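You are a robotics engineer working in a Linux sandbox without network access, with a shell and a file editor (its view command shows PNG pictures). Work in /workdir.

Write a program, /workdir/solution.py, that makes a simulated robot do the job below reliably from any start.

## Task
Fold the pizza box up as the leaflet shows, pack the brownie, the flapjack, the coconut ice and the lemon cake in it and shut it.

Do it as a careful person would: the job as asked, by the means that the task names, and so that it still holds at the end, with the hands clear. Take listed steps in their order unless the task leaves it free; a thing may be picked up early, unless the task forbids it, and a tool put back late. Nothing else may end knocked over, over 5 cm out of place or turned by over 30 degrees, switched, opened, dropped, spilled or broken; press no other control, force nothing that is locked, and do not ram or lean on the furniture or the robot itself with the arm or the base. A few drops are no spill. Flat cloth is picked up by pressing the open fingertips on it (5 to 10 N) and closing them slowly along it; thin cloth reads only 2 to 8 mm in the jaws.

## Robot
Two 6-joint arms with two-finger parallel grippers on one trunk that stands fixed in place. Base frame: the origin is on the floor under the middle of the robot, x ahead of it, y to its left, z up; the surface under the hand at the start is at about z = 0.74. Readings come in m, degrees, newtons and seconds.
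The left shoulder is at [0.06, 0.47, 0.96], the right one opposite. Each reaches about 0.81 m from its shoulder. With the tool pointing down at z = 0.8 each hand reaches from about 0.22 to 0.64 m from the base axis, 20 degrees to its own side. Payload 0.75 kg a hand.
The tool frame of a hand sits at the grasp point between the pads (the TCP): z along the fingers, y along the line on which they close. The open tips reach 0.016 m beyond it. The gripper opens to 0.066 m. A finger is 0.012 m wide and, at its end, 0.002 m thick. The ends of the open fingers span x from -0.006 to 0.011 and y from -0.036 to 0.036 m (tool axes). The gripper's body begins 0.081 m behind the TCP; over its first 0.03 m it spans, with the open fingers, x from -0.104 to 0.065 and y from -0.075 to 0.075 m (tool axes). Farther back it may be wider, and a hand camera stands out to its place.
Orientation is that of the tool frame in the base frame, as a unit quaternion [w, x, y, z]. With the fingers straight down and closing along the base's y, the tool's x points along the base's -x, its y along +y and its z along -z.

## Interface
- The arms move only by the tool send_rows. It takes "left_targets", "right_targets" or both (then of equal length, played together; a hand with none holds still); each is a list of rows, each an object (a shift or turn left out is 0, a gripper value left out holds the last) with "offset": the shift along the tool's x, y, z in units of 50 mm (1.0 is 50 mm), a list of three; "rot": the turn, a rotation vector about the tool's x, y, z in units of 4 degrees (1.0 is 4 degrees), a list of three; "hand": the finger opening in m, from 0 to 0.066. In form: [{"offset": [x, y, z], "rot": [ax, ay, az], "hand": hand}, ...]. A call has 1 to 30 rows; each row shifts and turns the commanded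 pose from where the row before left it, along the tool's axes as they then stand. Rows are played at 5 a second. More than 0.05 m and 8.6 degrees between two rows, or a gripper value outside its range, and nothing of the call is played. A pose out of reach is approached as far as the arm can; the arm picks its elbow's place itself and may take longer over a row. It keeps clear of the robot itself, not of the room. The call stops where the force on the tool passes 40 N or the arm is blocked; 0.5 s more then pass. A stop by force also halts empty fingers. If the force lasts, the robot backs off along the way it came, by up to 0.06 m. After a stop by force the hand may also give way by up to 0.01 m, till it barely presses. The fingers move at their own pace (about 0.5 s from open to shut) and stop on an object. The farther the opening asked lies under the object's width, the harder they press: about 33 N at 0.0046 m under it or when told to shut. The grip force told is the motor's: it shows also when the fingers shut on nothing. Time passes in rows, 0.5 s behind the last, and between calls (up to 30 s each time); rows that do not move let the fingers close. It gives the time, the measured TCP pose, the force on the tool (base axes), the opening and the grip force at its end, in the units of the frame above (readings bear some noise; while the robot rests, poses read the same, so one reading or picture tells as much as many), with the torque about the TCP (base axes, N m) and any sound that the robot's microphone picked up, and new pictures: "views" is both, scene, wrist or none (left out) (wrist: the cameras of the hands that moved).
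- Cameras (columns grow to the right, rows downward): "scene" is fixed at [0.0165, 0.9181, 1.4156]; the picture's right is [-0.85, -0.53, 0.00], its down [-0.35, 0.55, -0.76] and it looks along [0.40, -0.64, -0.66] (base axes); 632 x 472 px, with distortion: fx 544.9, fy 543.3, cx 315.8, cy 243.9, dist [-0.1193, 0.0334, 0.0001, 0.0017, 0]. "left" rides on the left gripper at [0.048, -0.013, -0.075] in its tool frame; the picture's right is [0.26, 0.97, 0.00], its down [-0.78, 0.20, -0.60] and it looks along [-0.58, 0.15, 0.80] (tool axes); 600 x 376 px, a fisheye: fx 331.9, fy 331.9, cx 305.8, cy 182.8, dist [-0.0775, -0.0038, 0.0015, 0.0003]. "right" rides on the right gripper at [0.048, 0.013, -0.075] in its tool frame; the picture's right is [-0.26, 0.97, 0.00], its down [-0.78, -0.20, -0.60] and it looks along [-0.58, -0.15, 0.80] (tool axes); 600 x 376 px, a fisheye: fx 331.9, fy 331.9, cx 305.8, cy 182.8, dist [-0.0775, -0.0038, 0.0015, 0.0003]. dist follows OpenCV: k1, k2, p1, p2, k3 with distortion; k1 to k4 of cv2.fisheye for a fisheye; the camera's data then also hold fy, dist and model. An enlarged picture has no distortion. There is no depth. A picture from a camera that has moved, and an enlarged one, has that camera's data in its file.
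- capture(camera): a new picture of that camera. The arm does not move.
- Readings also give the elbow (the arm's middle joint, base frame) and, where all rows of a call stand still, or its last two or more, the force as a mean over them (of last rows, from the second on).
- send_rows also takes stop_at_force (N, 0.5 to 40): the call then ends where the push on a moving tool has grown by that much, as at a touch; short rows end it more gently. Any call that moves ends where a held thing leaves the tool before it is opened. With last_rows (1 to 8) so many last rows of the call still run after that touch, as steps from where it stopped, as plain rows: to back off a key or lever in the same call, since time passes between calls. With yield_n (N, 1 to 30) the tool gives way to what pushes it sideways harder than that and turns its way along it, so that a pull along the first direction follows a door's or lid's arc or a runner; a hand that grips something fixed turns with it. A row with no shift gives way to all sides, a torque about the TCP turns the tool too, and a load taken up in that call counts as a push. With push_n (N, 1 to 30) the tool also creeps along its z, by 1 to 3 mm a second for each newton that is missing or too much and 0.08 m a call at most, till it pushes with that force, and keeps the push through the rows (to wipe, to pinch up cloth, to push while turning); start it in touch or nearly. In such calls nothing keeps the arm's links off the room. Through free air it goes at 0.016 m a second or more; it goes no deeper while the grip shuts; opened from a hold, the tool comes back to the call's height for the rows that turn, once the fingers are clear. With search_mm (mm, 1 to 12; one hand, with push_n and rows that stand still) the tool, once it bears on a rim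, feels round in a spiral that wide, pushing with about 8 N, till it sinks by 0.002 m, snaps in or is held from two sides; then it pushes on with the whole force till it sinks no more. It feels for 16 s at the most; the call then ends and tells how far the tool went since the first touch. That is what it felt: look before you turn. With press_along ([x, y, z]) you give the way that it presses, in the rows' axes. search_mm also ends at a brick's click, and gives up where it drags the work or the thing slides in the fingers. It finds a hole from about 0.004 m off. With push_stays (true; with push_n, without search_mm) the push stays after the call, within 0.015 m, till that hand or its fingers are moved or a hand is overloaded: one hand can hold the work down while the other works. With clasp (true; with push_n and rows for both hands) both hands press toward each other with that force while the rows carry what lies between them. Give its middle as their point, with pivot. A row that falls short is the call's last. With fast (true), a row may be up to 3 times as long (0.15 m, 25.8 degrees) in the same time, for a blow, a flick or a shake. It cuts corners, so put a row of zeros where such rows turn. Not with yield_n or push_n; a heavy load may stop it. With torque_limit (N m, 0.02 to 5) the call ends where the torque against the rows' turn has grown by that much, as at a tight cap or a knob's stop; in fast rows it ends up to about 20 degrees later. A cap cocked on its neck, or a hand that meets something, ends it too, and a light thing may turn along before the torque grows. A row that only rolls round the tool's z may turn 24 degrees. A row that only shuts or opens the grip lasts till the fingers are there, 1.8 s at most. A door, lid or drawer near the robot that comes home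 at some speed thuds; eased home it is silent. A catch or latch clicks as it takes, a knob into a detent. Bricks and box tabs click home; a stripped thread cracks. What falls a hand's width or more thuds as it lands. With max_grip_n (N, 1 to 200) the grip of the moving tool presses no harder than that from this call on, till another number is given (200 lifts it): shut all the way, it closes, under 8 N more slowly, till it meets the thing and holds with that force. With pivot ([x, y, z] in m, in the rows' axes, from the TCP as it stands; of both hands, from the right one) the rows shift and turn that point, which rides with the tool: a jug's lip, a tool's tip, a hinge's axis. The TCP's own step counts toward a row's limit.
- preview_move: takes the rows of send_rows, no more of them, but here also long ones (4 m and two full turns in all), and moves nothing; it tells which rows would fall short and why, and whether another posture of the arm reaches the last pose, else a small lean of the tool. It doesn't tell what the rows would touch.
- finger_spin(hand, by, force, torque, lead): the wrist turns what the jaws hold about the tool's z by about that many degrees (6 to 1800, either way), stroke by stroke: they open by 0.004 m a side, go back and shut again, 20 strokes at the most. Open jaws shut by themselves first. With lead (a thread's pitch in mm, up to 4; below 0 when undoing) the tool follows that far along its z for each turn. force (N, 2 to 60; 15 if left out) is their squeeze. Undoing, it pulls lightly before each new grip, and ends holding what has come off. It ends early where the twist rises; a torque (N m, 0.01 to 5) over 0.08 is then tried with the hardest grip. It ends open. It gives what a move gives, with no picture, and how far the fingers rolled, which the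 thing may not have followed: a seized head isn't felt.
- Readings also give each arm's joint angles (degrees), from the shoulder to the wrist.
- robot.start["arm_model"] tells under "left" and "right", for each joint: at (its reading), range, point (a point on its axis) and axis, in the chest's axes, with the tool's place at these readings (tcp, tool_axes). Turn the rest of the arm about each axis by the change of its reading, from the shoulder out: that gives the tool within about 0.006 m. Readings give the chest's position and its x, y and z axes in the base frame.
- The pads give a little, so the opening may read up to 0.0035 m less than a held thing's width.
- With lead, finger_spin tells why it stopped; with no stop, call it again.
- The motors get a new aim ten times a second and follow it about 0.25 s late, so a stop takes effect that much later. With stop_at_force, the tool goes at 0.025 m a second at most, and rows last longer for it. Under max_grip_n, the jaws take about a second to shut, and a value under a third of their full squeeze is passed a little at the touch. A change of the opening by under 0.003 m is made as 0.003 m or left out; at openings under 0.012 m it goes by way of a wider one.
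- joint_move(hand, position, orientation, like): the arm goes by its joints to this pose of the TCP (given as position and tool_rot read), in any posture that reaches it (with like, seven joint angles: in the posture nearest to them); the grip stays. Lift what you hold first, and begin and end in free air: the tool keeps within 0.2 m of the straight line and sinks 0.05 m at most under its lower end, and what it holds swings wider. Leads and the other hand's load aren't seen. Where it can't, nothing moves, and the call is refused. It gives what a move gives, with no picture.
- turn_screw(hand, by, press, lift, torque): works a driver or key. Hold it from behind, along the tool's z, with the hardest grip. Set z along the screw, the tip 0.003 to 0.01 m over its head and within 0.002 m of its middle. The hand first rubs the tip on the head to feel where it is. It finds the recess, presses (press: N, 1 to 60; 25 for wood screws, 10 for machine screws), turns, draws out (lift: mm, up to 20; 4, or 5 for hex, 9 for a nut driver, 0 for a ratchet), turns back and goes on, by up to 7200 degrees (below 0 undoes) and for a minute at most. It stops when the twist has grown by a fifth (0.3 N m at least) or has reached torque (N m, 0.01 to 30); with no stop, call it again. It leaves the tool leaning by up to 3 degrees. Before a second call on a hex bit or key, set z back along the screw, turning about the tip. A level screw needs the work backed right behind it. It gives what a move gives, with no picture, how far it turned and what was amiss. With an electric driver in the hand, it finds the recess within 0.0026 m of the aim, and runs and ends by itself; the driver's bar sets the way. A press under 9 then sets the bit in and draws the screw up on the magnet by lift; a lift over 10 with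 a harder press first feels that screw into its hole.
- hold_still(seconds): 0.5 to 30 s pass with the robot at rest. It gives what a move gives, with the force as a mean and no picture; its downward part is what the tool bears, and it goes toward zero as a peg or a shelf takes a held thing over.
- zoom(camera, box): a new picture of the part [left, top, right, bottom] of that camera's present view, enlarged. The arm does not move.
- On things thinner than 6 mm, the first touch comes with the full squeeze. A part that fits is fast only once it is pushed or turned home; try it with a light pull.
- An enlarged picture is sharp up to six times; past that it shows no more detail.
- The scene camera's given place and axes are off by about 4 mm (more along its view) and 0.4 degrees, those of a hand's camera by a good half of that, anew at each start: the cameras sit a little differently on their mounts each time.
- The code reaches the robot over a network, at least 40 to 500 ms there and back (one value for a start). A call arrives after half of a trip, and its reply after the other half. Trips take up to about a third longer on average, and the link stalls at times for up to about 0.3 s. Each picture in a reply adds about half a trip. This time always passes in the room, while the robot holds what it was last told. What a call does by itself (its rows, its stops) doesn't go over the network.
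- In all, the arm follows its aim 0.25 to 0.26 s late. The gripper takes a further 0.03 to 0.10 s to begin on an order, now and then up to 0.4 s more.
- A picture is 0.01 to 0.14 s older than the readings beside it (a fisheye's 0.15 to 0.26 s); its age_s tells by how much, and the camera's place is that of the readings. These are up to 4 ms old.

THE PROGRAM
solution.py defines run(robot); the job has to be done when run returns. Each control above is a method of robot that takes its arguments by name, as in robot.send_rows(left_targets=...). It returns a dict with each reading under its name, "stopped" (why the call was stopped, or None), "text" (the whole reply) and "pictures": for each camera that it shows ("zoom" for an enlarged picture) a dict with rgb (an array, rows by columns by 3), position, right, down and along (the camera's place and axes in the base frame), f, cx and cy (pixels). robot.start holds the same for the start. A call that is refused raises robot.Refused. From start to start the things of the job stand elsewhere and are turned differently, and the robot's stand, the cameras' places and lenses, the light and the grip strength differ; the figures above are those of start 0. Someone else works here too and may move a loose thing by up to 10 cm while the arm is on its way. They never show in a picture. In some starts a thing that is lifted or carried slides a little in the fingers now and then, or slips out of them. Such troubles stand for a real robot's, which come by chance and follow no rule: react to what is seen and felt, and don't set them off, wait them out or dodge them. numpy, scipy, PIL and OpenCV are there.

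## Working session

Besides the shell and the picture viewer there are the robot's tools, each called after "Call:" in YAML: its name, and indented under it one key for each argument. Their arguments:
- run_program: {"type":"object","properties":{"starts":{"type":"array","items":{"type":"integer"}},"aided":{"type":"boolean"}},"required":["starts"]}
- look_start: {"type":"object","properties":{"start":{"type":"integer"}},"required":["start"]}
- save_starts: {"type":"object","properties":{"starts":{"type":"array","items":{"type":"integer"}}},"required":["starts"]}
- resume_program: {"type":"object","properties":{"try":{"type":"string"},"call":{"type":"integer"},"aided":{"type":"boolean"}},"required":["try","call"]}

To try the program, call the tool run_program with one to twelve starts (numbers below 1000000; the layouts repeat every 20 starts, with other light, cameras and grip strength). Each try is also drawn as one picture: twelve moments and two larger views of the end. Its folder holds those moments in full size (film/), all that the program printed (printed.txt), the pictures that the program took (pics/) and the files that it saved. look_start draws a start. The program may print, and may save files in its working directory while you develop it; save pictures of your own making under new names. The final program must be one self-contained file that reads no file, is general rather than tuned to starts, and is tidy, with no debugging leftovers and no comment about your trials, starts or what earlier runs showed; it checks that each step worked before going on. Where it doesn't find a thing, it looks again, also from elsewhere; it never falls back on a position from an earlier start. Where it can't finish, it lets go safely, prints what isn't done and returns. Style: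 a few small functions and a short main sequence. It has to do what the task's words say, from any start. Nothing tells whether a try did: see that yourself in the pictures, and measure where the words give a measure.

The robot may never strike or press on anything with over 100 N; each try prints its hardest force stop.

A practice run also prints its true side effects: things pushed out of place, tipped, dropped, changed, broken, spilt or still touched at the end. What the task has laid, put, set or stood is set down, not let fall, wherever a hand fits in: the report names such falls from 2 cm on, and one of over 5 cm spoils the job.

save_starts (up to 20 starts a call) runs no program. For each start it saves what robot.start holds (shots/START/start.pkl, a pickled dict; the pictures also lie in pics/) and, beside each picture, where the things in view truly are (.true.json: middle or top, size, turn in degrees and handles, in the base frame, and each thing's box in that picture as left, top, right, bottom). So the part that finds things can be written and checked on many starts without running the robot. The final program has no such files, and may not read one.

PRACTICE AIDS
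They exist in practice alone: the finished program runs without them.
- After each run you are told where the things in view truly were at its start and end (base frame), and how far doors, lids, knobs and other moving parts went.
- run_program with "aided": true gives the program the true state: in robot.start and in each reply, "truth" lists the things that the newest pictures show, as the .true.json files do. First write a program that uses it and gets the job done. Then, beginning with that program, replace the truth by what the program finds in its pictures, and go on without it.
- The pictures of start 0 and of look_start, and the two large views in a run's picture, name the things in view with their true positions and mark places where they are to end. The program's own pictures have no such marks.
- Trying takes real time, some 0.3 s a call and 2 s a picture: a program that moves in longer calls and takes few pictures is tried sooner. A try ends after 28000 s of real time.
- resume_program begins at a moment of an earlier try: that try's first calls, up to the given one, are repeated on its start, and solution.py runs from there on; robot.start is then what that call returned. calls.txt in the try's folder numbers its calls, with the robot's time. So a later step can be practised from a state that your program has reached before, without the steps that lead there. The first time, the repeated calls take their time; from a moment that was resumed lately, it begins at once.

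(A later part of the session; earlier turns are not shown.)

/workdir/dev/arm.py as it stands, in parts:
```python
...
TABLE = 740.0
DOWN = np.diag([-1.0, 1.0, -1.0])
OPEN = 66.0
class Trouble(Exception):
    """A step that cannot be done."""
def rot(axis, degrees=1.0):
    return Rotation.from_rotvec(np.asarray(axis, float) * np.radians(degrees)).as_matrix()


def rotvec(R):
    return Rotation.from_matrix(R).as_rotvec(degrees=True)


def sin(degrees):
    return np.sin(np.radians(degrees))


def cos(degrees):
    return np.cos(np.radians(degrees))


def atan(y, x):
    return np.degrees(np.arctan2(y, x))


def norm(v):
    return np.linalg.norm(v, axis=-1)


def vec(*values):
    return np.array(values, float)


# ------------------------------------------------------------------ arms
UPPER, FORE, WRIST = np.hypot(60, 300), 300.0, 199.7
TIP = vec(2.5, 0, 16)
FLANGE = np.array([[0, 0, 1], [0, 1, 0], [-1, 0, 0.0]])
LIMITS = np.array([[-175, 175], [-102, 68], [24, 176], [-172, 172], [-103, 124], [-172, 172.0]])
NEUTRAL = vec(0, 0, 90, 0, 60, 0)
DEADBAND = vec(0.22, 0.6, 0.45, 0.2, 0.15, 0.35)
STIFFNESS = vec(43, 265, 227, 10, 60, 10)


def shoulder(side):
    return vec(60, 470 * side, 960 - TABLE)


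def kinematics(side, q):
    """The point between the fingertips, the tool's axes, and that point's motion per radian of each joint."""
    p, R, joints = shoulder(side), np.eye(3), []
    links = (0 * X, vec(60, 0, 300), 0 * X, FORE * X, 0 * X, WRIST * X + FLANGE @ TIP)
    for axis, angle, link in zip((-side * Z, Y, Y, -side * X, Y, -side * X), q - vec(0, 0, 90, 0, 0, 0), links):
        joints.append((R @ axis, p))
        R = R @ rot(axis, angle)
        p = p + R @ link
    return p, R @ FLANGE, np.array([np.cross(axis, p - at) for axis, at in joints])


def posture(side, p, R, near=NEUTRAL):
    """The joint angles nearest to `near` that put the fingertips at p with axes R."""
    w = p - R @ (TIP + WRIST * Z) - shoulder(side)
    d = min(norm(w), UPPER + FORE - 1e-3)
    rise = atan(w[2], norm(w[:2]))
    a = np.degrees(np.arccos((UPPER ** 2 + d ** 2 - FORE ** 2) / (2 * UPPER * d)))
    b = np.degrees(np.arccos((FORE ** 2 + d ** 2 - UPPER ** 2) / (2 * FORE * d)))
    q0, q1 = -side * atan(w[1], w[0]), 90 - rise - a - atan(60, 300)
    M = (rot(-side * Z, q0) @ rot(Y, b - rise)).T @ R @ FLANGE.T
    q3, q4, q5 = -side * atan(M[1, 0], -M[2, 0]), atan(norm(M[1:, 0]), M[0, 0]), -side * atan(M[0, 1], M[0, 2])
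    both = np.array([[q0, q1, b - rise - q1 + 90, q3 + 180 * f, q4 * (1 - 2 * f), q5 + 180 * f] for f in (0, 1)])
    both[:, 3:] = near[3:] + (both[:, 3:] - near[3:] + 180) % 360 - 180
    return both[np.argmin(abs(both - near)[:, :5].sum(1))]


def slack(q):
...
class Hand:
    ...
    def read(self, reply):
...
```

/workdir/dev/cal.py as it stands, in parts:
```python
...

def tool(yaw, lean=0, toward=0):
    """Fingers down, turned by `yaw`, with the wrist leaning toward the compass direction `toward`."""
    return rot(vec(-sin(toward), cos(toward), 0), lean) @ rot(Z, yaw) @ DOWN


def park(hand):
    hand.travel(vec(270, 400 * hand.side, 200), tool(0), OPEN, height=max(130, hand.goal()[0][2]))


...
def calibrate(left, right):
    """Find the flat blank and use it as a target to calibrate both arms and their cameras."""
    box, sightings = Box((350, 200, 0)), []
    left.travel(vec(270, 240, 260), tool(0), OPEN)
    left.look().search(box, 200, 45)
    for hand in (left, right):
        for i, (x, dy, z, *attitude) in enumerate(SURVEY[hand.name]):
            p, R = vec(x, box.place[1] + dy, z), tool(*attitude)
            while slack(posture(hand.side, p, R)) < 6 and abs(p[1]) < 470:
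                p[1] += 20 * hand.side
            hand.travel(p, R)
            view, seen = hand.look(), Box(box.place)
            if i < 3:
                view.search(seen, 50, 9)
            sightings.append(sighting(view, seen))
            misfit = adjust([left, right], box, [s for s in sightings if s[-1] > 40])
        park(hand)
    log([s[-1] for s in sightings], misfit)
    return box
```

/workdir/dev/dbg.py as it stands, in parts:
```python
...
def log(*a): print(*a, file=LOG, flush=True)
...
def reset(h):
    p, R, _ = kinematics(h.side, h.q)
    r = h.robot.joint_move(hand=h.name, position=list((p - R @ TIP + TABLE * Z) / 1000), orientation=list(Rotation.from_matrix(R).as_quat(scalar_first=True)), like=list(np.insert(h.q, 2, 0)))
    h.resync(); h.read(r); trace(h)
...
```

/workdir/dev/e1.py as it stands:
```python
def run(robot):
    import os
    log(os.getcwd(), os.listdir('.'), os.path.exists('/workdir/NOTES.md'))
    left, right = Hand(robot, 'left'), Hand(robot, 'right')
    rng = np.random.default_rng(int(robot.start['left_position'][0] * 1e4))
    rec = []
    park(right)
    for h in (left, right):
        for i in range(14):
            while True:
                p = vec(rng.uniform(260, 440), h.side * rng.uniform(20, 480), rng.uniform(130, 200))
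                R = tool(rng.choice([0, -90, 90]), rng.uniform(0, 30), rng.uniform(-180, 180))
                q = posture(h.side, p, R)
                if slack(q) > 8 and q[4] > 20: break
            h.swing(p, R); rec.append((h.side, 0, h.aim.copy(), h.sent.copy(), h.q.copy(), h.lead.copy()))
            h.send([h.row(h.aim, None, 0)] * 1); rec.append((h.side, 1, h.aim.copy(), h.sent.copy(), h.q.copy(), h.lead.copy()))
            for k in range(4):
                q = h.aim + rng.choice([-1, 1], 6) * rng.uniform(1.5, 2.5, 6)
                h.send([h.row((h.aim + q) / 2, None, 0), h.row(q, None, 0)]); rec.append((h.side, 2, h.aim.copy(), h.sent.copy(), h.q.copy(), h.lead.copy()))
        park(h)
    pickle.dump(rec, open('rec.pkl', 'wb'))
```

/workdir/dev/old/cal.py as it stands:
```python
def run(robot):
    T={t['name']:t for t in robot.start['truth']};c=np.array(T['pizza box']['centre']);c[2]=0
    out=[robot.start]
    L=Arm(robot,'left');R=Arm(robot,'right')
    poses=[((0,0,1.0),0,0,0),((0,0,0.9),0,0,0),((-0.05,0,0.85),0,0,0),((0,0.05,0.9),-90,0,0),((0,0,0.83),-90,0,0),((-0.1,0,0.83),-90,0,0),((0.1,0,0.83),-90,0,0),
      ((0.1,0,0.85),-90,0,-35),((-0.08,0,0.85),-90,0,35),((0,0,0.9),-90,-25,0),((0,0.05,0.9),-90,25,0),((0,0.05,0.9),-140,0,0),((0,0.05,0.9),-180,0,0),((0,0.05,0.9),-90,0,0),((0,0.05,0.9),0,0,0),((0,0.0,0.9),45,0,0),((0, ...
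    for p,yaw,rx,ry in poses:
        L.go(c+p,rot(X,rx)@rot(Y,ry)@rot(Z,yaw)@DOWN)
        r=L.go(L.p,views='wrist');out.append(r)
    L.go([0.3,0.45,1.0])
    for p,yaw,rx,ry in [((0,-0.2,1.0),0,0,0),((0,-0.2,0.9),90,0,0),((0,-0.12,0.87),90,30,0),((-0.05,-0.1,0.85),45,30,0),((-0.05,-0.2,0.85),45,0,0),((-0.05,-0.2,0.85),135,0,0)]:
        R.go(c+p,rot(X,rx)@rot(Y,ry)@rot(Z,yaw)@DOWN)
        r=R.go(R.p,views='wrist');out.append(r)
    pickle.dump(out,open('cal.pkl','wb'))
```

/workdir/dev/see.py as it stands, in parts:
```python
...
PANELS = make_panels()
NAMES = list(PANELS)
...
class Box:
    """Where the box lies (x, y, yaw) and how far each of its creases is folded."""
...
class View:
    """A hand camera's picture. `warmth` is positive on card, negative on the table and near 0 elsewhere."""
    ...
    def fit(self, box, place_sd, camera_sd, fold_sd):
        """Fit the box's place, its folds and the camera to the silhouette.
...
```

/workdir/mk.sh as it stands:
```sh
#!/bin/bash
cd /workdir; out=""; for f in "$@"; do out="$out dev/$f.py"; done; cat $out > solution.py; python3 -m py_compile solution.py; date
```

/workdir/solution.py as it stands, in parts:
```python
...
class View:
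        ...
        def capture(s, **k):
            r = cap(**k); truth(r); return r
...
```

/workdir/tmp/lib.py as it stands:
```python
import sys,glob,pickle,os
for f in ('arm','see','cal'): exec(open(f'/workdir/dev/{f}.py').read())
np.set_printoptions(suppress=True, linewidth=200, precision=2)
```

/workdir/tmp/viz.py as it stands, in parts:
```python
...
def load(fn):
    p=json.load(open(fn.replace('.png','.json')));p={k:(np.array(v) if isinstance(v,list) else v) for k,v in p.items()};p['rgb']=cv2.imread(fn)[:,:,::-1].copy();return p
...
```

```bash
cd /workdir && cat > tmp/t2.py <<'EOF'
exec(open('/workdir/tmp/lib.py').read())
def lever(side,q):
    p,R,J=kinematics(side,q); w=p-R@(TIP+100*Z); out=[]
    for j in range(6):
        p2,R2,_=kinematics(side,q+np.eye(6)[j]*1e-3); out.append(((p2-R2@(TIP+100*Z))-w)[2]/np.radians(1e-3)/1000)
    return np.array(out)
for d in sorted(glob.glob('runs/017*')):
    rec=pickle.load(open(d+'/rec.pkl','rb'))
    for side in (1,-1):
        r=[x for x in rec if x[0]==side and x[1]==2]
        G=np.array([lever(side,x[4]) for x in r]); S=np.sign([x[5] for x in r]); Q=np.array([x[4] for x in r])
        K=[kinematics(side,x[3]) for x in r]
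        c0=vec(340,100*side,280)
        def res(x,full=False):
            E=rot(x[3:6]); C=np.array([posture(side,E@(p-c0)+c0+x[:3],E@R,y[3]) for (p,R,_),y in zip(K,r)])
            out=[];cs=[]
            for j in range(6):
                A=np.c_[S[:,j],G[:,j],S[:,j]*abs(G[:,j]),np.ones(len(r))*(j in(1,2))]; y=Q[:,j]-C[:,j]
                c=np.linalg.lstsq(A,y,rcond=1e-2)[0]; out.append(y-A@c); cs.append(c)
            return (np.array(out),np.array(cs)) if full else np.ravel(out)
        x=least_squares(res,np.zeros(6),diff_step=None,x_scale=[1,1,1,.2,.2,.2]).x
        o,cs=res(x,True); print(d,side,'T',x,'sd',o.std(1)); print(cs.T)
EOF
python3 tmp/t2.py
```

```text
runs/017_start18 1 T [ 0.44 -0.44  9.51 -1.15 -0.55 -0.05] sd [0.16 0.16 0.23 0.13 0.2  0.22]
[[-0.3  -0.04 -0.46 -0.14 -0.25 -0.38]
 [ 0.   -2.63 -0.11 -3.43 -4.19  0.  ]
 [-0.   -1.4  -0.15 -0.65  2.79 -0.  ]
 [ 0.   -0.12  0.38  0.    0.    0.  ]]
runs/017_start18 -1 T [ 1.74  0.53  9.2   0.55 -1.23 -0.01] sd [0.11 0.17 0.24 0.16 0.2  0.18]
[[-0.22 -0.07 -0.79 -0.16 -0.07 -0.3 ]
 [ 0.   -3.08  1.51 -4.88 -7.12  0.  ]
 [-0.   -1.39  1.26 -1.51 -0.71 -0.  ]
 [ 0.   -0.21  1.07  0.    0.    0.  ]]
runs/017_start8 1 T [ 0.98 -0.97  7.55 -0.92 -0.66 -0.  ] sd [0.13 0.12 0.19 0.21 0.2  0.27]
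[[-0.25  0.12 -0.68 -0.14 -0.09 -0.3 ]
 [-0.   -3.11 -1.02 -0.78 -4.53 -0.  ]
 [-0.   -2.03  0.51 -3.03 -1.76 -0.  ]
 [ 0.   -0.6   0.28  0.    0.    0.  ]]
runs/017_start8 -1 T [ 0.53  0.38  8.25  0.73 -1.04  0.04] sd [0.12 0.1  0.14 0.15 0.16 0.21]
[[-0.32 -0.09 -0.41 -0.12 -0.16 -0.34]
 [ 0.   -2.89 -1.26 -4.26 -2.29  0.  ]
 [-0.   -1.29 -0.06 -1.75  1.02 -0.  ]
 [ 0.   -0.33  0.23  0.    0.    0.  ]]
```

```bash
cd /workdir && python3 - <<'EOF'
s=open('dev/e1.py').read()
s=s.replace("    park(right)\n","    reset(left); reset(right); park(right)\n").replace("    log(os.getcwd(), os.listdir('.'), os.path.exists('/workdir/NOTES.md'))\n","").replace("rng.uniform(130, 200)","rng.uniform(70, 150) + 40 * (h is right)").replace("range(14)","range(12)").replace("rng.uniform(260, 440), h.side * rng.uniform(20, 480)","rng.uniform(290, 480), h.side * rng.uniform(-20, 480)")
open('dev/e1.py','w').write(s)
EOF
./mk.sh arm see cal dbg e1
```

```text
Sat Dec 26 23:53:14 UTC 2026
```

Call:
run_program:
  starts: [18,8,3]

```text
start 18: the program ran to its end; ended at 211 s after 151 calls; force stops 0; side effects: none; picture: runs/018_start18/film.png
truly, at the start (base frame, m): pizza box middle [0.392, 0.191, 0.741], turned 3.0 degrees; brownie middle [0.499, -0.299, 0.759], turned -117.0 degrees; pizza box inside top [0.392, 0.192, 0.743], turned 3.0 degrees; flapjack middle [0.537, -0.222, 0.759], turned -115.0 degrees; coconut ice middle [0.409, -0.255, 0.759], turned -113.0 degrees; lemon cake middle [0.448, -0.178, 0.759], turned -116.0 degrees; pizza box left front ear middle [0.285, 0.068, 0.741], turned to -0.0 degrees (shut 90.0, open 0.0); square cake slab middle [0.473, -0.238, 0.744], turned -116.0 degrees; pizza box front wall middle [0.397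, 0.074, 0.741], turned to -0.0 degrees (shut 90.0, open 0.0); pizza box wall top middle [0.398, 0.045, 0.741], turned to -0.0 degrees (shut 90.0, open 0.0); pizza box left side middle [0.28, 0.186, 0.741], turned to 0.0 degrees (shut 90.0, open 0.0); pizza box inner wall middle [0.399, 0.016, 0.741], turned to 0.0 degrees (shut 90.0, open 0.0); pizza box right front ear middle [0.509, 0.078, 0.741], turned to -0.0 degrees (shut 90.0, open 0.0); pizza box left back ear middle [0.275, 0.302, 0.741], turned to 0.0 degrees (shut 90.0, open 0.0); pizza box right side middle [0.504, 0.196, 0.741], turned to 0.0 degrees (shut 90.0, open 0.0); pizza box back wall middle [0.386, 0.308, 0.741], turned to -0.0 degrees (shut 90.0, open 0.0)
truly, at the end (base frame, m): pizza box middle [0.392, 0.191, 0.741], turned 3.0 degrees; brownie middle [0.499, -0.299, 0.759], turned -117.0 degrees; pizza box inside top [0.392, 0.192, 0.743], turned 3.0 degrees; flapjack middle [0.537, -0.222, 0.759], turned -115.0 degrees; coconut ice middle [0.409, -0.255, 0.759], turned -113.0 degrees; lemon cake middle [0.448, -0.178, 0.759], turned -116.0 degrees; pizza box left lid wing middle [0.279, 0.419, 0.741], turned to 0.0 degrees (shut 90.0, open 0.0); pizza box left back ear middle [0.275, 0.302, 0.741], turned to 0.0 degrees (shut 90.0, open 0.0); pizza box lid middle [0.381, 0.42, 0.741], turned to 0.0 degrees (shut 90.0, open 0.0); pizza box back wall middle [0.386, 0.308, 0.741], turned to -0.0 degrees (shut 90.0, open 0.0); pizza box lid flap middle [0.377, 0.527, 0.741], turned to 0.0 degrees (shut 90.0, open 0.0); pizza box right lid wing middle [0.483, 0.428, 0.741], turned to 0.0 degrees (shut 90.0, open 0.0); pizza box left side middle [0.28, 0.186, 0.741], turned to 0.0 degrees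 (shut 90.0, open 0.0); pizza box right back ear middle [0.498, 0.312, 0.741], turned to 0.0 degrees (shut 90.0, open 0.0); square cake slab middle [0.473, -0.238, 0.744], turned -116.0 degrees; pizza box right side middle [0.504, 0.196, 0.741], turned to 0.0 degrees (shut 90.0, open 0.0)
truly, parts that move: pizza box left front ear turns from 90 (shut) to 0 (open) degrees: -0 at the start, -0 to -0 on the way, -0 at the end; pizza box front wall turns from 90 (shut) to 0 (open) degrees: -0 at the start, -0 to -0 on the way, -0 at the end; pizza box wall top turns from 90 (shut) to 0 (open) degrees: -0 at the start, -0 to -0 on the way, -0 at the end; pizza box left side turns from 90 (shut) to 0 (open) degrees: 0 at the start, 0 to 0 on the way, 0 at the end; pizza box inner wall turns from 90 (shut) to 0 (open) degrees: 0 at the start, 0 to 0 on the way, 0 at the end; pizza box right front ear turns from 90 (shut) to 0 (open) degrees: -0 at the start, -0 to -0 on the way, -0 at the end; pizza box left back ear turns from 90 (shut) to 0 (open) degrees: 0 at the start, 0 to 0 on the way, 0 at the end; pizza box right side turns from 90 (shut) to 0 (open) degrees: 0 at the start, 0 to 0 on the way, 0 at the end

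start 8: the program ran to its end; ended at 218 s after 150 calls; force stops 0; side effects: none; picture: runs/018_start8/film.png
truly, at the start (base frame, m): pizza box middle [0.421, 0.142, 0.741], turned 13.0 degrees; brownie middle [0.452, -0.242, 0.759], turned 157.0 degrees; pizza box inside top [0.421, 0.144, 0.743], turned 13.0 degrees; flapjack middle [0.531, -0.275, 0.759], turned 158.0 degrees; coconut ice middle [0.49, -0.15, 0.759], turned 161.0 degrees; lemon cake middle [0.57, -0.183, 0.759], turned 157.0 degrees; square cake slab middle [0.511, -0.212, 0.744], turned 157.0 degrees; pizza box left side middle [0.312, 0.116, 0.741], turned to 0.0 degrees (shut 90.0, open 0.0); pizza box left back ear middle [0.286, 0.23, 0.741], turned to 0.0 degrees (shut 90.0, open 0.0); pizza box inner wall middle [0.461, -0.028, 0.741], turned to 0.0 degrees (shut 90.0, open 0.0); pizza box left front ear middle [0.339, 0.002, 0.741], turned to -0.0 degrees (shut 90.0, open 0.0); pizza box back wall middle [0.395, 0.256, 0.741], turned to -0.0 degrees (shut 90.0, open 0.0); pizza box wall top middle [0.454, 0.0, 0.741], turned to -0.0 degrees (shut 90.0, open 0.0); pizza box front wall middle [0.448, 0.028, 0.741], turned to -0.0 degrees (shut 90.0, open 0.0); pizza box right side middle [0.531, 0.167, 0.741], turned to 0.0 degrees (shut 90.0, open 0.0); pizza box left lid wing middle [0.269, 0.345, 0.741], turned to 0.0 degrees (shut 90.0, open 0.0)
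truly, at the end (base frame, m): pizza box middle [0.421, 0.142, 0.741], turned 13.0 degrees; brownie middle [0.452, -0.242, 0.759], turned 157.0 degrees; pizza box inside top [0.421, 0.144, 0.743], turned 13.0 degrees; flapjack middle [0.531, -0.275, 0.759], turned 158.0 degrees; coconut ice middle [0.49, -0.15, 0.759], turned 161.0 degrees; lemon cake middle [0.57, -0.183, 0.759], turned 157.0 degrees; pizza box left lid wing middle [0.269, 0.345, 0.741], turned to 0.0 degrees (shut 90.0, open 0.0); pizza box lid flap middle [0.345, 0.47, 0.741], turned to 0.0 degrees (shut 90.0, open 0.0); pizza box lid middle [0.369, 0.365, 0.741], turned to 0.0 degrees (shut 90.0, open 0.0); pizza box left back ear middle [0.286, 0.23, 0.741], turned to 0.0 degrees (shut 90.0, open 0.0); pizza box back wall middle [0.395, 0.256, 0.741], turned to -0.0 degrees (shut 90.0, open 0.0); pizza box right lid wing middle [0.468, 0.392, 0.741], turned to 0.0 degrees (shut 90.0, open 0.0); pizza box right back ear middle [0.504, 0.281, 0.741], turned to 0.0 degrees (shut 90.0, open 0.0); pizza box left side middle [0.312, 0.116, 0.741], turned to 0.0 degrees (shut 90.0, open 0.0); square cake slab middle [0.511, -0.212, 0.744], turned 157.0 degrees; pizza box right side middle [0.531, 0.167, 0.741], turned to 0.0 degrees (shut 90.0, open 0.0)
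truly, parts that move: pizza box left side turns from 90 (shut) to 0 (open) degrees: 0 at the start, 0 to 0 on the way, 0 at the end; pizza box left back ear turns from 90 (shut) to 0 (open) degrees: 0 at the start, 0 to 0 on the way, 0 at the end; pizza box inner wall turns from 90 (shut) to 0 (open) degrees: 0 at the start, 0 to 0 on the way, 0 at the end; pizza box left front ear turns from 90 (shut) to 0 (open) degrees: -0 at the start, -0 to -0 on the way, -0 at the end; pizza box back wall turns from 90 (shut) to 0 (open) degrees: -0 at the start, -0 to -0 on the way, -0 at the end; pizza box wall top turns from 90 (shut) to 0 (open) degrees: -0 at the start, -0 to -0 on the way, -0 at the end; pizza box front wall turns from 90 (shut) to 0 (open) degrees: -0 at the start, -0 to -0 on the way, -0 at the end; pizza box right side turns from 90 (shut) to 0 (open) degrees: 0 at the start, 0 to 0 on the way, 0 at the end

start 3: the program ran to its end; ended at 269 s after 150 calls; force stops 0; side effects: none; picture: runs/018_start3/film.png
truly, at the start (base frame, m): pizza box middle [0.483, 0.297, 0.741], turned 21.0 degrees; brownie middle [0.426, -0.058, 0.759], turned 72.0 degrees; pizza box inside top [0.482, 0.298, 0.743], turned 21.0 degrees; flapjack middle [0.399, -0.14, 0.759], turned 73.0 degrees; coconut ice middle [0.521, -0.089, 0.759], turned 76.0 degrees; lemon cake middle [0.495, -0.171, 0.759], turned 72.0 degrees; square cake slab middle [0.46, -0.115, 0.744], turned 72.0 degrees; pizza box left front ear middle [0.419, 0.148, 0.741], turned to -0.0 degrees (shut 90.0, open 0.0); pizza box left side middle [0.378, 0.258, 0.741], turned to 0.0 degrees (shut 90.0, open 0.0); pizza box front wall middle [0.524, 0.187, 0.741],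 turned to -0.0 degrees (shut 90.0, open 0.0); pizza box wall top middle [0.534, 0.16, 0.741], turned to -0.0 degrees (shut 90.0, open 0.0); pizza box inner wall middle [0.544, 0.133, 0.741], turned to 0.0 degrees (shut 90.0, open 0.0); pizza box left back ear middle [0.337, 0.367, 0.741], turned to 0.0 degrees (shut 90.0, open 0.0); pizza box back wall middle [0.442, 0.407, 0.741], turned to -0.0 degrees (shut 90.0, open 0.0); pizza box right front ear middle [0.629, 0.226, 0.741], turned to -0.0 degrees (shut 90.0, open 0.0)
truly, at the end (base frame, m): pizza box middle [0.483, 0.297, 0.741], turned 21.0 degrees; brownie middle [0.426, -0.058, 0.759], turned 72.0 degrees; pizza box inside top [0.482, 0.298, 0.743], turned 21.0 degrees; flapjack middle [0.399, -0.14, 0.759], turned 73.0 degrees; coconut ice middle [0.521, -0.089, 0.759], turned 76.0 degrees; lemon cake middle [0.495, -0.171, 0.759], turned 72.0 degrees; pizza box left back ear middle [0.337, 0.367, 0.741], turned to 0.0 degrees (shut 90.0, open 0.0); pizza box left lid wing middle [0.306, 0.479, 0.741], turned to 0.0 degrees (shut 90.0, open 0.0); pizza box lid middle [0.402, 0.512, 0.741], turned to 0.0 degrees (shut 90.0, open 0.0); pizza box back wall middle [0.442, 0.407, 0.741], turned to -0.0 degrees (shut 90.0, open 0.0); pizza box left side middle [0.378, 0.258, 0.741], turned to 0.0 degrees (shut 90.0, open 0.0); pizza box lid flap middle [0.365, 0.612, 0.741], turned to 0.0 degrees (shut 90.0, open 0.0); pizza box right lid wing middle [0.497, 0.55, 0.741], turned to 0.0 degrees (shut 90.0, open 0.0); pizza box right back ear middle [0.547, 0.445, 0.741], turned to 0.0 degrees (shut 90.0, open 0.0); feeding bottle middle [0.54, -0.58, 0.793], turned -90.0 degrees; pizza box left front ear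 middle [0.419, 0.148, 0.741], turned to -0.0 degrees (shut 90.0, open 0.0)
truly, parts that move: pizza box left front ear turns from 90 (shut) to 0 (open) degrees: -0 at the start, -0 to -0 on the way, -0 at the end; pizza box left side turns from 90 (shut) to 0 (open) degrees: 0 at the start, 0 to 0 on the way, 0 at the end; pizza box front wall turns from 90 (shut) to 0 (open) degrees: -0 at the start, -0 to -0 on the way, -0 at the end; pizza box wall top turns from 90 (shut) to 0 (open) degrees: -0 at the start, -0 to -0 on the way, -0 at the end; pizza box inner wall turns from 90 (shut) to 0 (open) degrees: 0 at the start, 0 to 0 on the way, 0 at the end; pizza box left back ear turns from 90 (shut) to 0 (open) degrees: 0 at the start, 0 to 0 on the way, 0 at the end; pizza box back wall turns from 90 (shut) to 0 (open) degrees: -0 at the start, -0 to -0 on the way, -0 at the end; pizza box right front ear turns from 90 (shut) to 0 (open) degrees: -0 at the start, -0 to -0 on the way, -0 at the end
```

```bash
cd /workdir && cat > tmp/t2.py <<'EOF'
exec(open('/workdir/tmp/lib.py').read())
def lever(side,q,back):
    p,R,J=kinematics(side,q); w=p-R@(TIP+back*Z); out=[]
    for j in range(6):
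        p2,R2,_=kinematics(side,q+np.eye(6)[j]*1e-3); out.append(((p2-R2@(TIP+back*Z))-w)[2]/np.radians(1e-3)/1000)
    return np.array(out)
ALL=[]
for d in sorted(glob.glob('runs/018*')):
    rec=pickle.load(open(d+'/rec.pkl','rb'))
    for side in (1,-1):
        r=[x for x in rec if x[0]==side and x[1]==2]
        G=np.array([lever(side,x[4],100) for x in r]); S=np.sign([x[5] for x in r]); Yv=np.array([x[4]-x[3] for x in r]); Q=np.array([x[4] for x in r])
        ALL.append((G,S,Yv,Q,side))
        print(d,side,end=' ')
        for j in range(6):
            A=np.c_[S[:,j],G[:,j]] if j in (0,3,4,5) else np.c_[S[:,j]*abs(G[:,j]),G[:,j]]
            c=np.linalg.lstsq(A,Yv[:,j],rcond=1e-3)[0]; print(c,np.std(Yv[:,j]-A@c).round(2),np.mean(Yv[:,j]-A@c).round(2),end=' |')
        print()
G,S,Yv,Q=[np.concatenate([a[k] for a in ALL]) for k in range(4)]
for j in range(6):
    A=np.c_[S[:,j],S[:,j]*abs(G[:,j]),G[:,j],np.ones(len(G))]
    if j==1: A=np.c_[A,G[:,2]]
    c=np.linalg.lstsq(A,Yv[:,j],rcond=1e-3)[0]; print(j,c,np.std(Yv[:,j]-A@c).round(2))
EOF
python3 tmp/t2.py; head -4 runs/018_start18/log.txt
```

```text
runs/018_start18 1 [-0.26  0.  ] 0.14 0.04 |[-1.57 -2.42] 0.21 0.0 |[-1.97 -1.65] 0.33 -0.0 |[-0.21 -4.7 ] 0.17 -0.03 |[-0.14 -0.59] 0.27 0.02 |[-0.37 -0.  ] 0.21 0.07 |
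runs/018_start18 -1 [-0.18 -0.  ] 0.14 -0.08 |[-1.55 -2.19] 0.19 0.0 |[-1.61 -2.34] 0.29 0.0 |[-0.21 -4.5 ] 0.13 0.05 |[-0.07 -6.09] 0.23 -0.04 |[-0.33  0.  ] 0.18 -0.04 |
runs/018_start3 1 [-0.21 -0.  ] 0.14 -0.08 |[-1.64 -2.47] 0.13 -0.01 |[-2.03 -1.75] 0.16 0.0 |[-0.16 -3.18] 0.15 0.0 |[-0.11 -2.98] 0.15 0.02 |[-0.27  0.  ] 0.23 -0.09 |
runs/018_start3 -1 [-0.21 -0.  ] 0.13 -0.06 |[-1.48 -2.17] 0.16 0.0 |[-1.54 -2.04] 0.24 -0.01 |[-0.15 -7.69] 0.16 -0.03 |[-0.14 -2.94] 0.23 0.01 |[-0.33  0.  ] 0.25 -0.06 |
runs/018_start8 1 [-0.24 -0.  ] 0.12 0.01 |[-1.63 -2.29] 0.11 -0.01 |[-2.07 -2.12] 0.15 0.0 |[-0.18 -4.92] 0.18 -0.05 |[-0.14 -5.91] 0.19 -0.01 |[-0.24 -0.  ] 0.28 0.04 |
runs/018_start8 -1 [-0.28  0.  ] 0.11 -0.1 |[-1.58 -2.09] 0.14 -0.01 |[-1.28 -2.12] 0.23 0.0 |[-0.17 -7.78] 0.15 0.02 |[-0.12 -5.41] 0.22 0.07 |[-0.31  0.  ] 0.21 -0.14 |
0 [-0.23 -0.   -0.   -0.04] 0.15
1 [-0.15 -1.24 -2.96  0.15  1.72] 0.16
2 [-0.45 -0.   -2.04  0.02] 0.25
3 [-0.17 -0.53 -5.12 -0.  ] 0.17
4 [-0.13  0.14 -3.84  0.01] 0.22
5 [-0.31 -0.    0.   -0.04] 0.25
l1 @279,64,288 e0,-0,-4 F1,-1,1 g66.1/0 
r2 @375,-321,266 e-0,-0,-2 F-0,-0,1 g66.1/0 
r3 @270,-400,266 e-0,-1,-3 F2,3,0 g66.1/0 
r4 @270,-400,200 e-4,-2,-4 F0,1,1 g66.1/0 
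```

```bash
cd /workdir && python3 - <<'EOF'
s=open('dev/arm.py').read()
head=s[:s.index('# ------------------------------------------------------------------ arms')]
body='''# ------------------------------------------------------------------ arms
UPPER, FORE, WRIST = np.hypot(60, 300), 300.0, 199.7
TIP = vec(2.5, 0, 16)
FLANGE = np.array([[0, 0, 1], [0, 1, 0], [-1, 0, 0.0]])
LIMITS = np.array([[-175, 175], [-102, 68], [24, 176], [-172, 172], [8, 124], [-172, 172.0]])
NEUTRAL = vec(0, 0, 90, 0, 60, 0)
STIFFNESS = vec(43, 265, 227, 10, 60, 10)
SAG = vec(0, 2.3, 2.0, 5, 4, 0)


def tool(yaw, lean=0, toward=0):
    """Fingers down, turned by `yaw`, with the wrist leaning toward the compass direction `toward`."""
    return rot(vec(-sin(toward), cos(toward), 0), lean) @ rot(Z, yaw) @ DOWN


def shoulder(side):
    return vec(60, 470 * side, 960 - TABLE)


def kinematics(side, q):
    """The point between the fingertips, the tool's axes, and each joint's axis and place."""
    p, R, joints = shoulder(side), np.eye(3), []
    links = (0 * X, vec(60, 0, 300), 0 * X, FORE * X, 0 * X, WRIST * X + FLANGE @ TIP)
    for axis, angle, link in zip((-side * Z, Y, Y, -side * X, Y, -side * X), q - vec(0, 0, 90, 0, 0, 0), links):
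        joints.append((R @ axis, p))
        R = R @ rot(axis, angle)
        p = p + R @ link
    return p, R @ FLANGE, np.array(joints)


def posture(side, p, R, near=NEUTRAL):
    """The joint angles that put the fingertips at p with axes R, with the wrist's rolls nearest to `near`."""
    w = p - R @ (TIP + WRIST * Z) - shoulder(side)
    d = min(norm(w), UPPER + FORE - 1e-3)
    rise = atan(w[2], norm(w[:2]))
    a = np.degrees(np.arccos((UPPER ** 2 + d ** 2 - FORE ** 2) / (2 * UPPER * d)))
    b = np.degrees(np.arccos((FORE ** 2 + d ** 2 - UPPER ** 2) / (2 * FORE * d)))
    q0, q1 = -side * atan(w[1], w[0]), 90 - rise - a - atan(60, 300)
    M = (rot(Z, -side * q0) @ rot(Y, b - rise)).T @ R @ FLANGE.T
    q = vec(q0, q1, b - rise - q1 + 90, -side * atan(M[1, 0], -M[2, 0]), atan(norm(M[1:, 0]), M[0, 0]),
            -side * atan(M[0, 1], M[0, 2]))
    return near + (q - near + 180) % 360 - 180


def slack(q):
    """Degrees left to the nearest joint limit or to a straight wrist."""
    return min(np.min(q - LIMITS[:, 0]), np.min(LIMITS[:, 1] - q))


class Hand:
    """One arm, commanded in true poses: joint offsets, sag, friction and softness are allowed for.

    A waypoint is (fingertips' middle, tool axes, opening, newtons to press down with)."""

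    def __init__(self, robot, name):
        self.robot, self.name, self.side = robot, name, 1 if name == 'left' else -1
        self.offsets, self.mount_error, self.opening = np.zeros(6), np.zeros(6), OPEN
        self.read(robot.start)
        picture, (p, R, _) = robot.start['pictures'][name], kinematics(self.side, self.q)
        axes = np.transpose([picture['right'], picture['down'], picture['along']])
        self.mount = (R.T @ (1000 * np.array(picture['position']) - TABLE * Z - p),
                      R.T @ Rotation.from_matrix(axes).as_matrix())
        self.sync()

    def read(self, reply):
        get = lambda key: np.array(reply[f'{self.name}_{key}'])
        R = Rotation.from_quat(get('tool_rot'), scalar_first=True).as_matrix()
        self.q = posture(self.side, 1000 * get('position') - TABLE * Z + R @ TIP, R, np.delete(get('joint angles'), 2))
        self.reply, self.force = reply, get('ft_force')
        self.gap, self.squeeze = 1000 * get('opening'), get('gripper_force')

    def sync(self):
        """Command the pose that the arm is in, so that the rows have a known pose to count from."""
        self.aim, self.press, self.lead, self.trim = self.q.copy(), 0, np.zeros(6), np.zeros(6)
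        self.target = self.sent = self.q + self.give(self.q, 0)[0]
        p, R, _ = kinematics(self.side, self.sent)
        self.read(self.robot.joint_move(
            hand=self.name, position=list((p - R @ TIP + TABLE * Z) / 1000), like=list(np.insert(self.sent, 2, 0)),
            orientation=list(Rotation.from_matrix(R).as_quat(scalar_first=True))))

    def give(self, q, press):
        """How far each joint must be commanded past q to bear the arm and press, and the play of its friction."""
        p, R, joints = kinematics(self.side, q)
        tip, mass = (np.cross(joints[:, 0], point - joints[:, 1])[:, 2] / 1000 for point in (p, p - 116 * R[:, 2]))
        return SAG * mass - np.degrees(press * tip / STIFFNESS), vec(0.23, 1.58 * abs(mass[1]), 0.45, 0.17, 0.13, 0.3)

    def pose(self):
        return kinematics(self.side, self.q + self.offsets)[:2]

    def goal(self):
        return kinematics(self.side, self.aim + self.offsets)[:2]

    def camera(self, q, offsets, mount_error):
        p, R, _ = kinematics(self.side, q + offsets)
        return p + R @ (self.mount[0] + mount_error[:3]), R @ rot(mount_error[3:]) @ self.mount[1]

    def rows(self, q, opening, press):
        """One row to the joint angles q, or two where one would be too long."""
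        give, play = self.give(q, press)
        target = q + give + self.trim
        self.lead = np.clip(self.lead + 2 * (target - self.target), -play, play)
        (p0, R0, _), (p1, R1, _) = kinematics(self.side, self.sent), kinematics(self.side, target + self.lead)
        self.aim, self.press, self.target, self.sent = q, press, target, target + self.lead
        shift, turn = R0.T @ (p1 - R1 @ TIP - p0 + R0 @ TIP), rotvec(R0.T @ R1)
        n = int(max(norm(shift) / 49, norm(turn) / 8.5)) + 1
        grip = {} if opening is None else {'hand': float(np.clip(opening, 0, OPEN)) / 1000}
        self.opening = self.opening if opening is None else opening
        return [{'offset': list(shift @ rot(turn, i / n) / 50 / n), 'rot': list(turn / 4 / n), **grip} for i in range(n)]

    def steps(self, waypoints, step):
        """Joint angles, opening and press for each row along straight lines through the waypoints."""
        q, p0, R0, g0, f0 = self.aim + self.offsets, *self.goal(), self.opening, self.press
        for p, R, g, f in waypoints:
            r, t = rotvec(R @ R0.T), 0
            dt = full = 1 / np.ceil(max(norm(p - p0) / step, norm(r) / 7.6, 0.1))
            while t < 1 - 1e-6:
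                s = min(1, t + dt)
                then = posture(self.side, p0 + s * (p - p0), rot(r, s) @ R0, q)
                if slack(then - self.offsets) < min(0, slack(q - self.offsets) - 0.5):
                    raise Trouble(f'the {self.name} arm cannot reach far enough')
                if abs(then - q).max() > 16:
                    dt /= 2
                    continue
                q, t, dt = then, s, min(full, 2 * dt)
                yield q - self.offsets, None if g is None else g0 + s * (g - g0), f0 + s * (f - f0)
            p0, R0, g0, f0 = p, R, g0 if g is None else g, f

    def play(self, steps, **options):
        """Play the steps; tells whether they ran to their end."""
        rows = [row for step in list(steps) for row in self.rows(*step)]
        for i in range(0, len(rows), 30):
            self.read(self.robot.send_rows(**{self.name + '_targets': rows[i:i + 30]}, **options))
            if self.reply['stopped'] or 'out of reach' in self.reply['text']:
                self.sync()
                return False
        return True

    def move(self, *waypoints, step=35, **options):
        return self.play(self.steps(waypoints, step), **options)

    def go(self, p, R=None, opening=None, press=0, **options):
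        return self.move((p, self.goal()[1] if R is None else R, opening, press), **options)

    def grip(self, opening, newtons):
        return self.play([(self.aim, opening, self.press)], max_grip_n=newtons)

    def travel(self, p, R, opening=None, height=110):
        """Go up, swing across above the work by the joints, and go down to p."""
        here, attitude = self.goal()
        steps = list(self.steps([(vec(*here[:2], height), attitude, None, 0)], 40)) if here[2] < height - 5 else []
        start = steps[-1][0] if steps else self.aim
        end = posture(self.side, vec(*p[:2], max(height, p[2])), R) - self.offsets
        if slack(end) < 0:
            raise Trouble(f'the {self.name} arm cannot reach far enough')
        way = [kinematics(self.side, start + t * (end - start)) for t in np.linspace(0, 1, 11)]
        pace = max(max(norm(a[0] - b[0]) / 42, norm(rotvec(a[1].T @ b[1])) / 7.8) for a, b in zip(way, way[1:]))
        n = int(max(10 * pace, abs(end - start).max() / 16)) + 1
        self.trim = np.zeros(6)
        done = self.play(steps + [(start + t * (end - start), opening, 0) for t in np.arange(1, n + 1) / n])
        return done and (p[2] >= height or self.go(p, R))

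    def settle(self, tolerance=1.2):
        for _ in range(3):
            if norm(self.pose()[0] - self.goal()[0]) < tolerance:
                return
            self.trim += 0.7 * (self.aim - self.q)
            self.play([(self.aim, None, self.press)])

    def look(self):
        self.play([(self.aim, None, self.press)])
        return View(self.robot.capture(camera=self.name)['pictures'][self.name], self)


'''
head=head.replace('''    return Rotation.from_rotvec(np.asarray(axis, float) * np.radians(degrees)).as_matrix()''','''    return cv2.Rodrigues(np.asarray(axis, float) * np.radians(degrees))[0]''')
open('dev/arm.py','w').write(head+body)
s=open('dev/cal.py').read()
i=s.index('def tool(');j=s.index('def park(')
s=s[:i]+s[j:]
s=s.replace("    log([s[-1] for s in sightings], misfit)\n","    log([int(s[-1]) for s in sightings], misfit)\n")
open('dev/cal.py','w').write(s)
EOF
cat > dev/dbg.py <<'EOF'

import pickle, time, os, re, copy
np.set_printoptions(suppress=True, linewidth=200, precision=1)
LOG = open('log.txt', 'w')
START = int(re.findall(r'start(\d+)', os.getcwd())[0])
TRUE = {'left side': 'near side', 'right side': 'far side', 'left front ear': 'near front ear', 'right front ear': 'far front ear', 'left back ear': 'near back ear',
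        'right back ear': 'far back ear', 'front wall': 'front', 'wall top': 'top', 'inner wall': 'inner', 'back wall': 'back', 'lid': 'lid', 'left lid wing': 'near wing',
        'right lid wing': 'far wing', 'lid flap': 'flap'}
SHORT = {'near side': 'NS', 'far side': 'FS', 'near front ear': 'nf', 'far front ear': 'ff', 'near back ear': 'nb', 'far back ear': 'fb', 'front': 'F', 'top': 'T', 'inner': 'I',
         'back': 'B', 'lid': 'lid', 'near wing': 'nw', 'far wing': 'fw', 'flap': 'fl', 'floor': ''}
KNOWN, SHOWN, LAST, CALLS, VERBOSE = {}, {}, {}, [0], [True]
def log(*a): print(*a, file=LOG, flush=True)
def truth(reply):
    T = {t['name'].replace('pizza box ', ''): t for t in reply.get('truth', [])}
    LAST.update(T)
    KNOWN.update({TRUE[k]: t['now'] for k, t in T.items() if k in TRUE})
    return T
def true_box():
    b = LAST['pizza box']
    return Box([b['centre'][0] * 1000, b['centre'][1] * 1000, b['yaw']], {**dict.fromkeys(NAMES, 0.0), **KNOWN})
def angles(reply):
    T = truth(reply); s = ''
    for k, v in KNOWN.items():
        if abs(v - SHOWN.get(k, 0)) > 1.5: s += f' {SHORT[k]}={v:.0f}'; SHOWN[k] = v
    if 'pizza box' in T:
        b = T['pizza box']; t = f' [{b["centre"][0]*1000:.0f},{b["centre"][1]*1000:.0f},{b["yaw"]:.0f}' + (f' tilt{b["tilt"]}]' if b['tilt'] else ']')
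        if t != SHOWN.get('box'): s += t; SHOWN['box'] = t
    return s
def ints(v): return ','.join(f'{x:.0f}' for x in v)
def trace(h):
    (p, R), (g, G) = h.pose(), h.goal(); r = h.reply
    words = [l[:200] for l in r['text'].split('\n') if any(w in l for w in ('sound', 'heard', 'short', 'reach', 'click', 'thud', 'clear of'))]
    a = angles(r)
    if VERBOSE[0] or words or r['stopped']:
        log(f'{h.name[0]}#{CALLS[0]} @{ints(g)} e{ints(p - g)} F{ints(h.force)} g{h.gap:.1f}/{h.squeeze:.0f}{a}', (r['stopped'] or '')[:100], *words)
class Counted:
    def __init__(s, robot): s.robot, s.start, s.Refused = robot, robot.start, robot.Refused
    def __getattr__(s, k):
        f = getattr(s.robot, k)
        def call(**o):
            CALLS[0] += 1
            r = f(**o); truth(r); return r
        return call
_play = Hand.play
def play(self, steps, **o):
    ok = _play(self, steps, **o); trace(self); return ok
Hand.play = play
_look = Hand.look
def look(self):
    was, VERBOSE[0] = VERBOSE[0], False
    v = _look(self); VERBOSE[0] = was
    pickle.dump(dict(picture=v.picture, name=self.name, q=v.q, eye=v.eye, axes=v.axes, mount=self.mount, offsets=self.offsets, mount_error=self.mount_error, t=self.reply['t'], gap=self.gap,
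                     truth=dict(LAST), known=dict(KNOWN)), open(f'view{CALLS[0]:04d}.pkl', 'wb'))
    return v
Hand.look = look
def snap(robot, cam='scene'): robot.capture(camera=cam)
def save(name, hands, **things):
    """Checkpoint for resume_program."""
    state = dict(hands=[{k: v for k, v in vars(h).items() if k not in ('robot', 'reply')} for h in hands], known=KNOWN, last=LAST, calls=CALLS[0],
                 things={k: (type(v).__name__, {a: b for a, b in vars(v).items()}) if hasattr(v, '__dict__') else (None, v) for k, v in things.items()})
    pickle.dump(state, open(f'ck_{name}.pkl', 'wb')); log('CKPT', name, CALLS[0])
def load(robot, file):
    state = pickle.load(open(file, 'rb')); hands = []
    for d in state['hands']:
        h = Hand.__new__(Hand); vars(h).update(d); h.robot, h.reply = robot, robot.start; hands.append(h)
    KNOWN.update(state['known']); LAST.update(state['last']); CALLS[0] = state['calls']; things = {}
    for k, (cls, v) in state['things'].items():
        if cls: things[k] = globals()[cls].__new__(globals()[cls]); vars(things[k]).update(v)
        else: things[k] = v
    return hands, things
def resumed(robot):
    """The checkpoint that this run resumes from, if any."""
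    if robot.start['t'] > 0:
        import glob
        tag = open('/workdir/dev/resume.txt').read().split()
        return load(robot, glob.glob(f'/workdir/runs/{tag[0]}_start{START}/ck_{tag[1]}.pkl')[0])
def calibrated(robot):
    """Both hands and the box, from the cache if this start has been surveyed before."""
    left, right = Hand(robot, 'left'), Hand(robot, 'right')
    file = f'/workdir/cache/cal{START}.pkl'
    VERBOSE[0] = False
    park(right)
    if os.path.exists(file):
        place, left.offsets, left.mount_error, right.offsets, right.mount_error = pickle.load(open(file, 'rb')); box = Box(place)
    else:
        box = calibrate(left, right)
        pickle.dump((box.place, left.offsets, left.mount_error, right.offsets, right.mount_error), open(file, 'wb'))
    VERBOSE[0] = True
    return left, right, box
EOF
mkdir -p cache
cat > dev/e1.py <<'EOF'
WIDTH = {'side': 51.5, 'wing': 44.4, 'flap': 42.5, 'inner': 55.4}
def straddle(box, name, lean, gap, inside, press=0, z=0, opening=None):
    _, crease, outward, _ = PANELS['top' if name == 'inner' else name]
    heading = box.place[2] + outward
    e = vec(cos(heading), sin(heading), 0)
    R = tool(box.place[2] - (90 if outward % 180 == 0 else 0), lean, heading + 180)
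    n = e * cos(lean) + Z * sin(lean)
    return box.at(*crease, 3 + z + 2 * max(0, sin(lean))) - inside * e + n * gap / 2, R, gap if opening is None else opening, press
def locate(box, hand):
    view = hand.look()
    box.folds.update(KNOWN)
    seen, nudge, cov, support = view.fit(box, (8, 3), (0.5, 0.15), {})
    box.place = seen.place
    log('  seen', box.place, 'true', true_box().place, 'n', support)
def run(robot):
    robot = Counted(robot)
    left, right, box = calibrated(robot)
    P, G, mode = {18: (28, 12, 'shut'), 38: (28, 18, 'shut'), 58: (20, 20, 'gap'), 78: (28, 28, 'gap')}[START]
    log(P, G, mode)
    for name in ('near side', 'near wing', 'flap'):
        w = WIDTH[name.split()[-1]]
        for attempt in range(2):
            log('---', name)
            d = 62 - w
            at = lambda *a, **k: straddle(box, name, *a, **k)
            left.travel(*at(0, 66, d, z=120)[:3]); locate(box, left)
            left.move(at(-2.6, 66, d, z=8), max_grip_n=200); left.settle()
            left.move(at(-2.6, 66, d, P))
            left.move(at(-2.6, w + d, d, P, opening=0 if mode == 'shut' else w + d - 8), max_grip_n=G)
            gap = lambda lean: d * cos(lean) + w * cos(np.degrees(np.arcsin(d / w * sin(lean))))
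            way = [at(lean, gap(lean), d, P, opening=0 if mode == 'shut' else gap(lean) - 12) for lean in (5, 12.5, 20, 27.5, 35, 42.5, 45)]
            left.move(*way, views='wrist')
            for k in range(2): left.move(*[way[-1]] * 5)
            g = left.gap
            left.move(at(45, g, d, z=6, opening=left.opening)); left.move(at(45, 66, d + 6, z=8), at(0, 66, d, z=30))
            if KNOWN.get(name, 0) > 10: break
EOF
./mk.sh arm see cal dbg e1
```

```text
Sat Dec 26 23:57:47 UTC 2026
```

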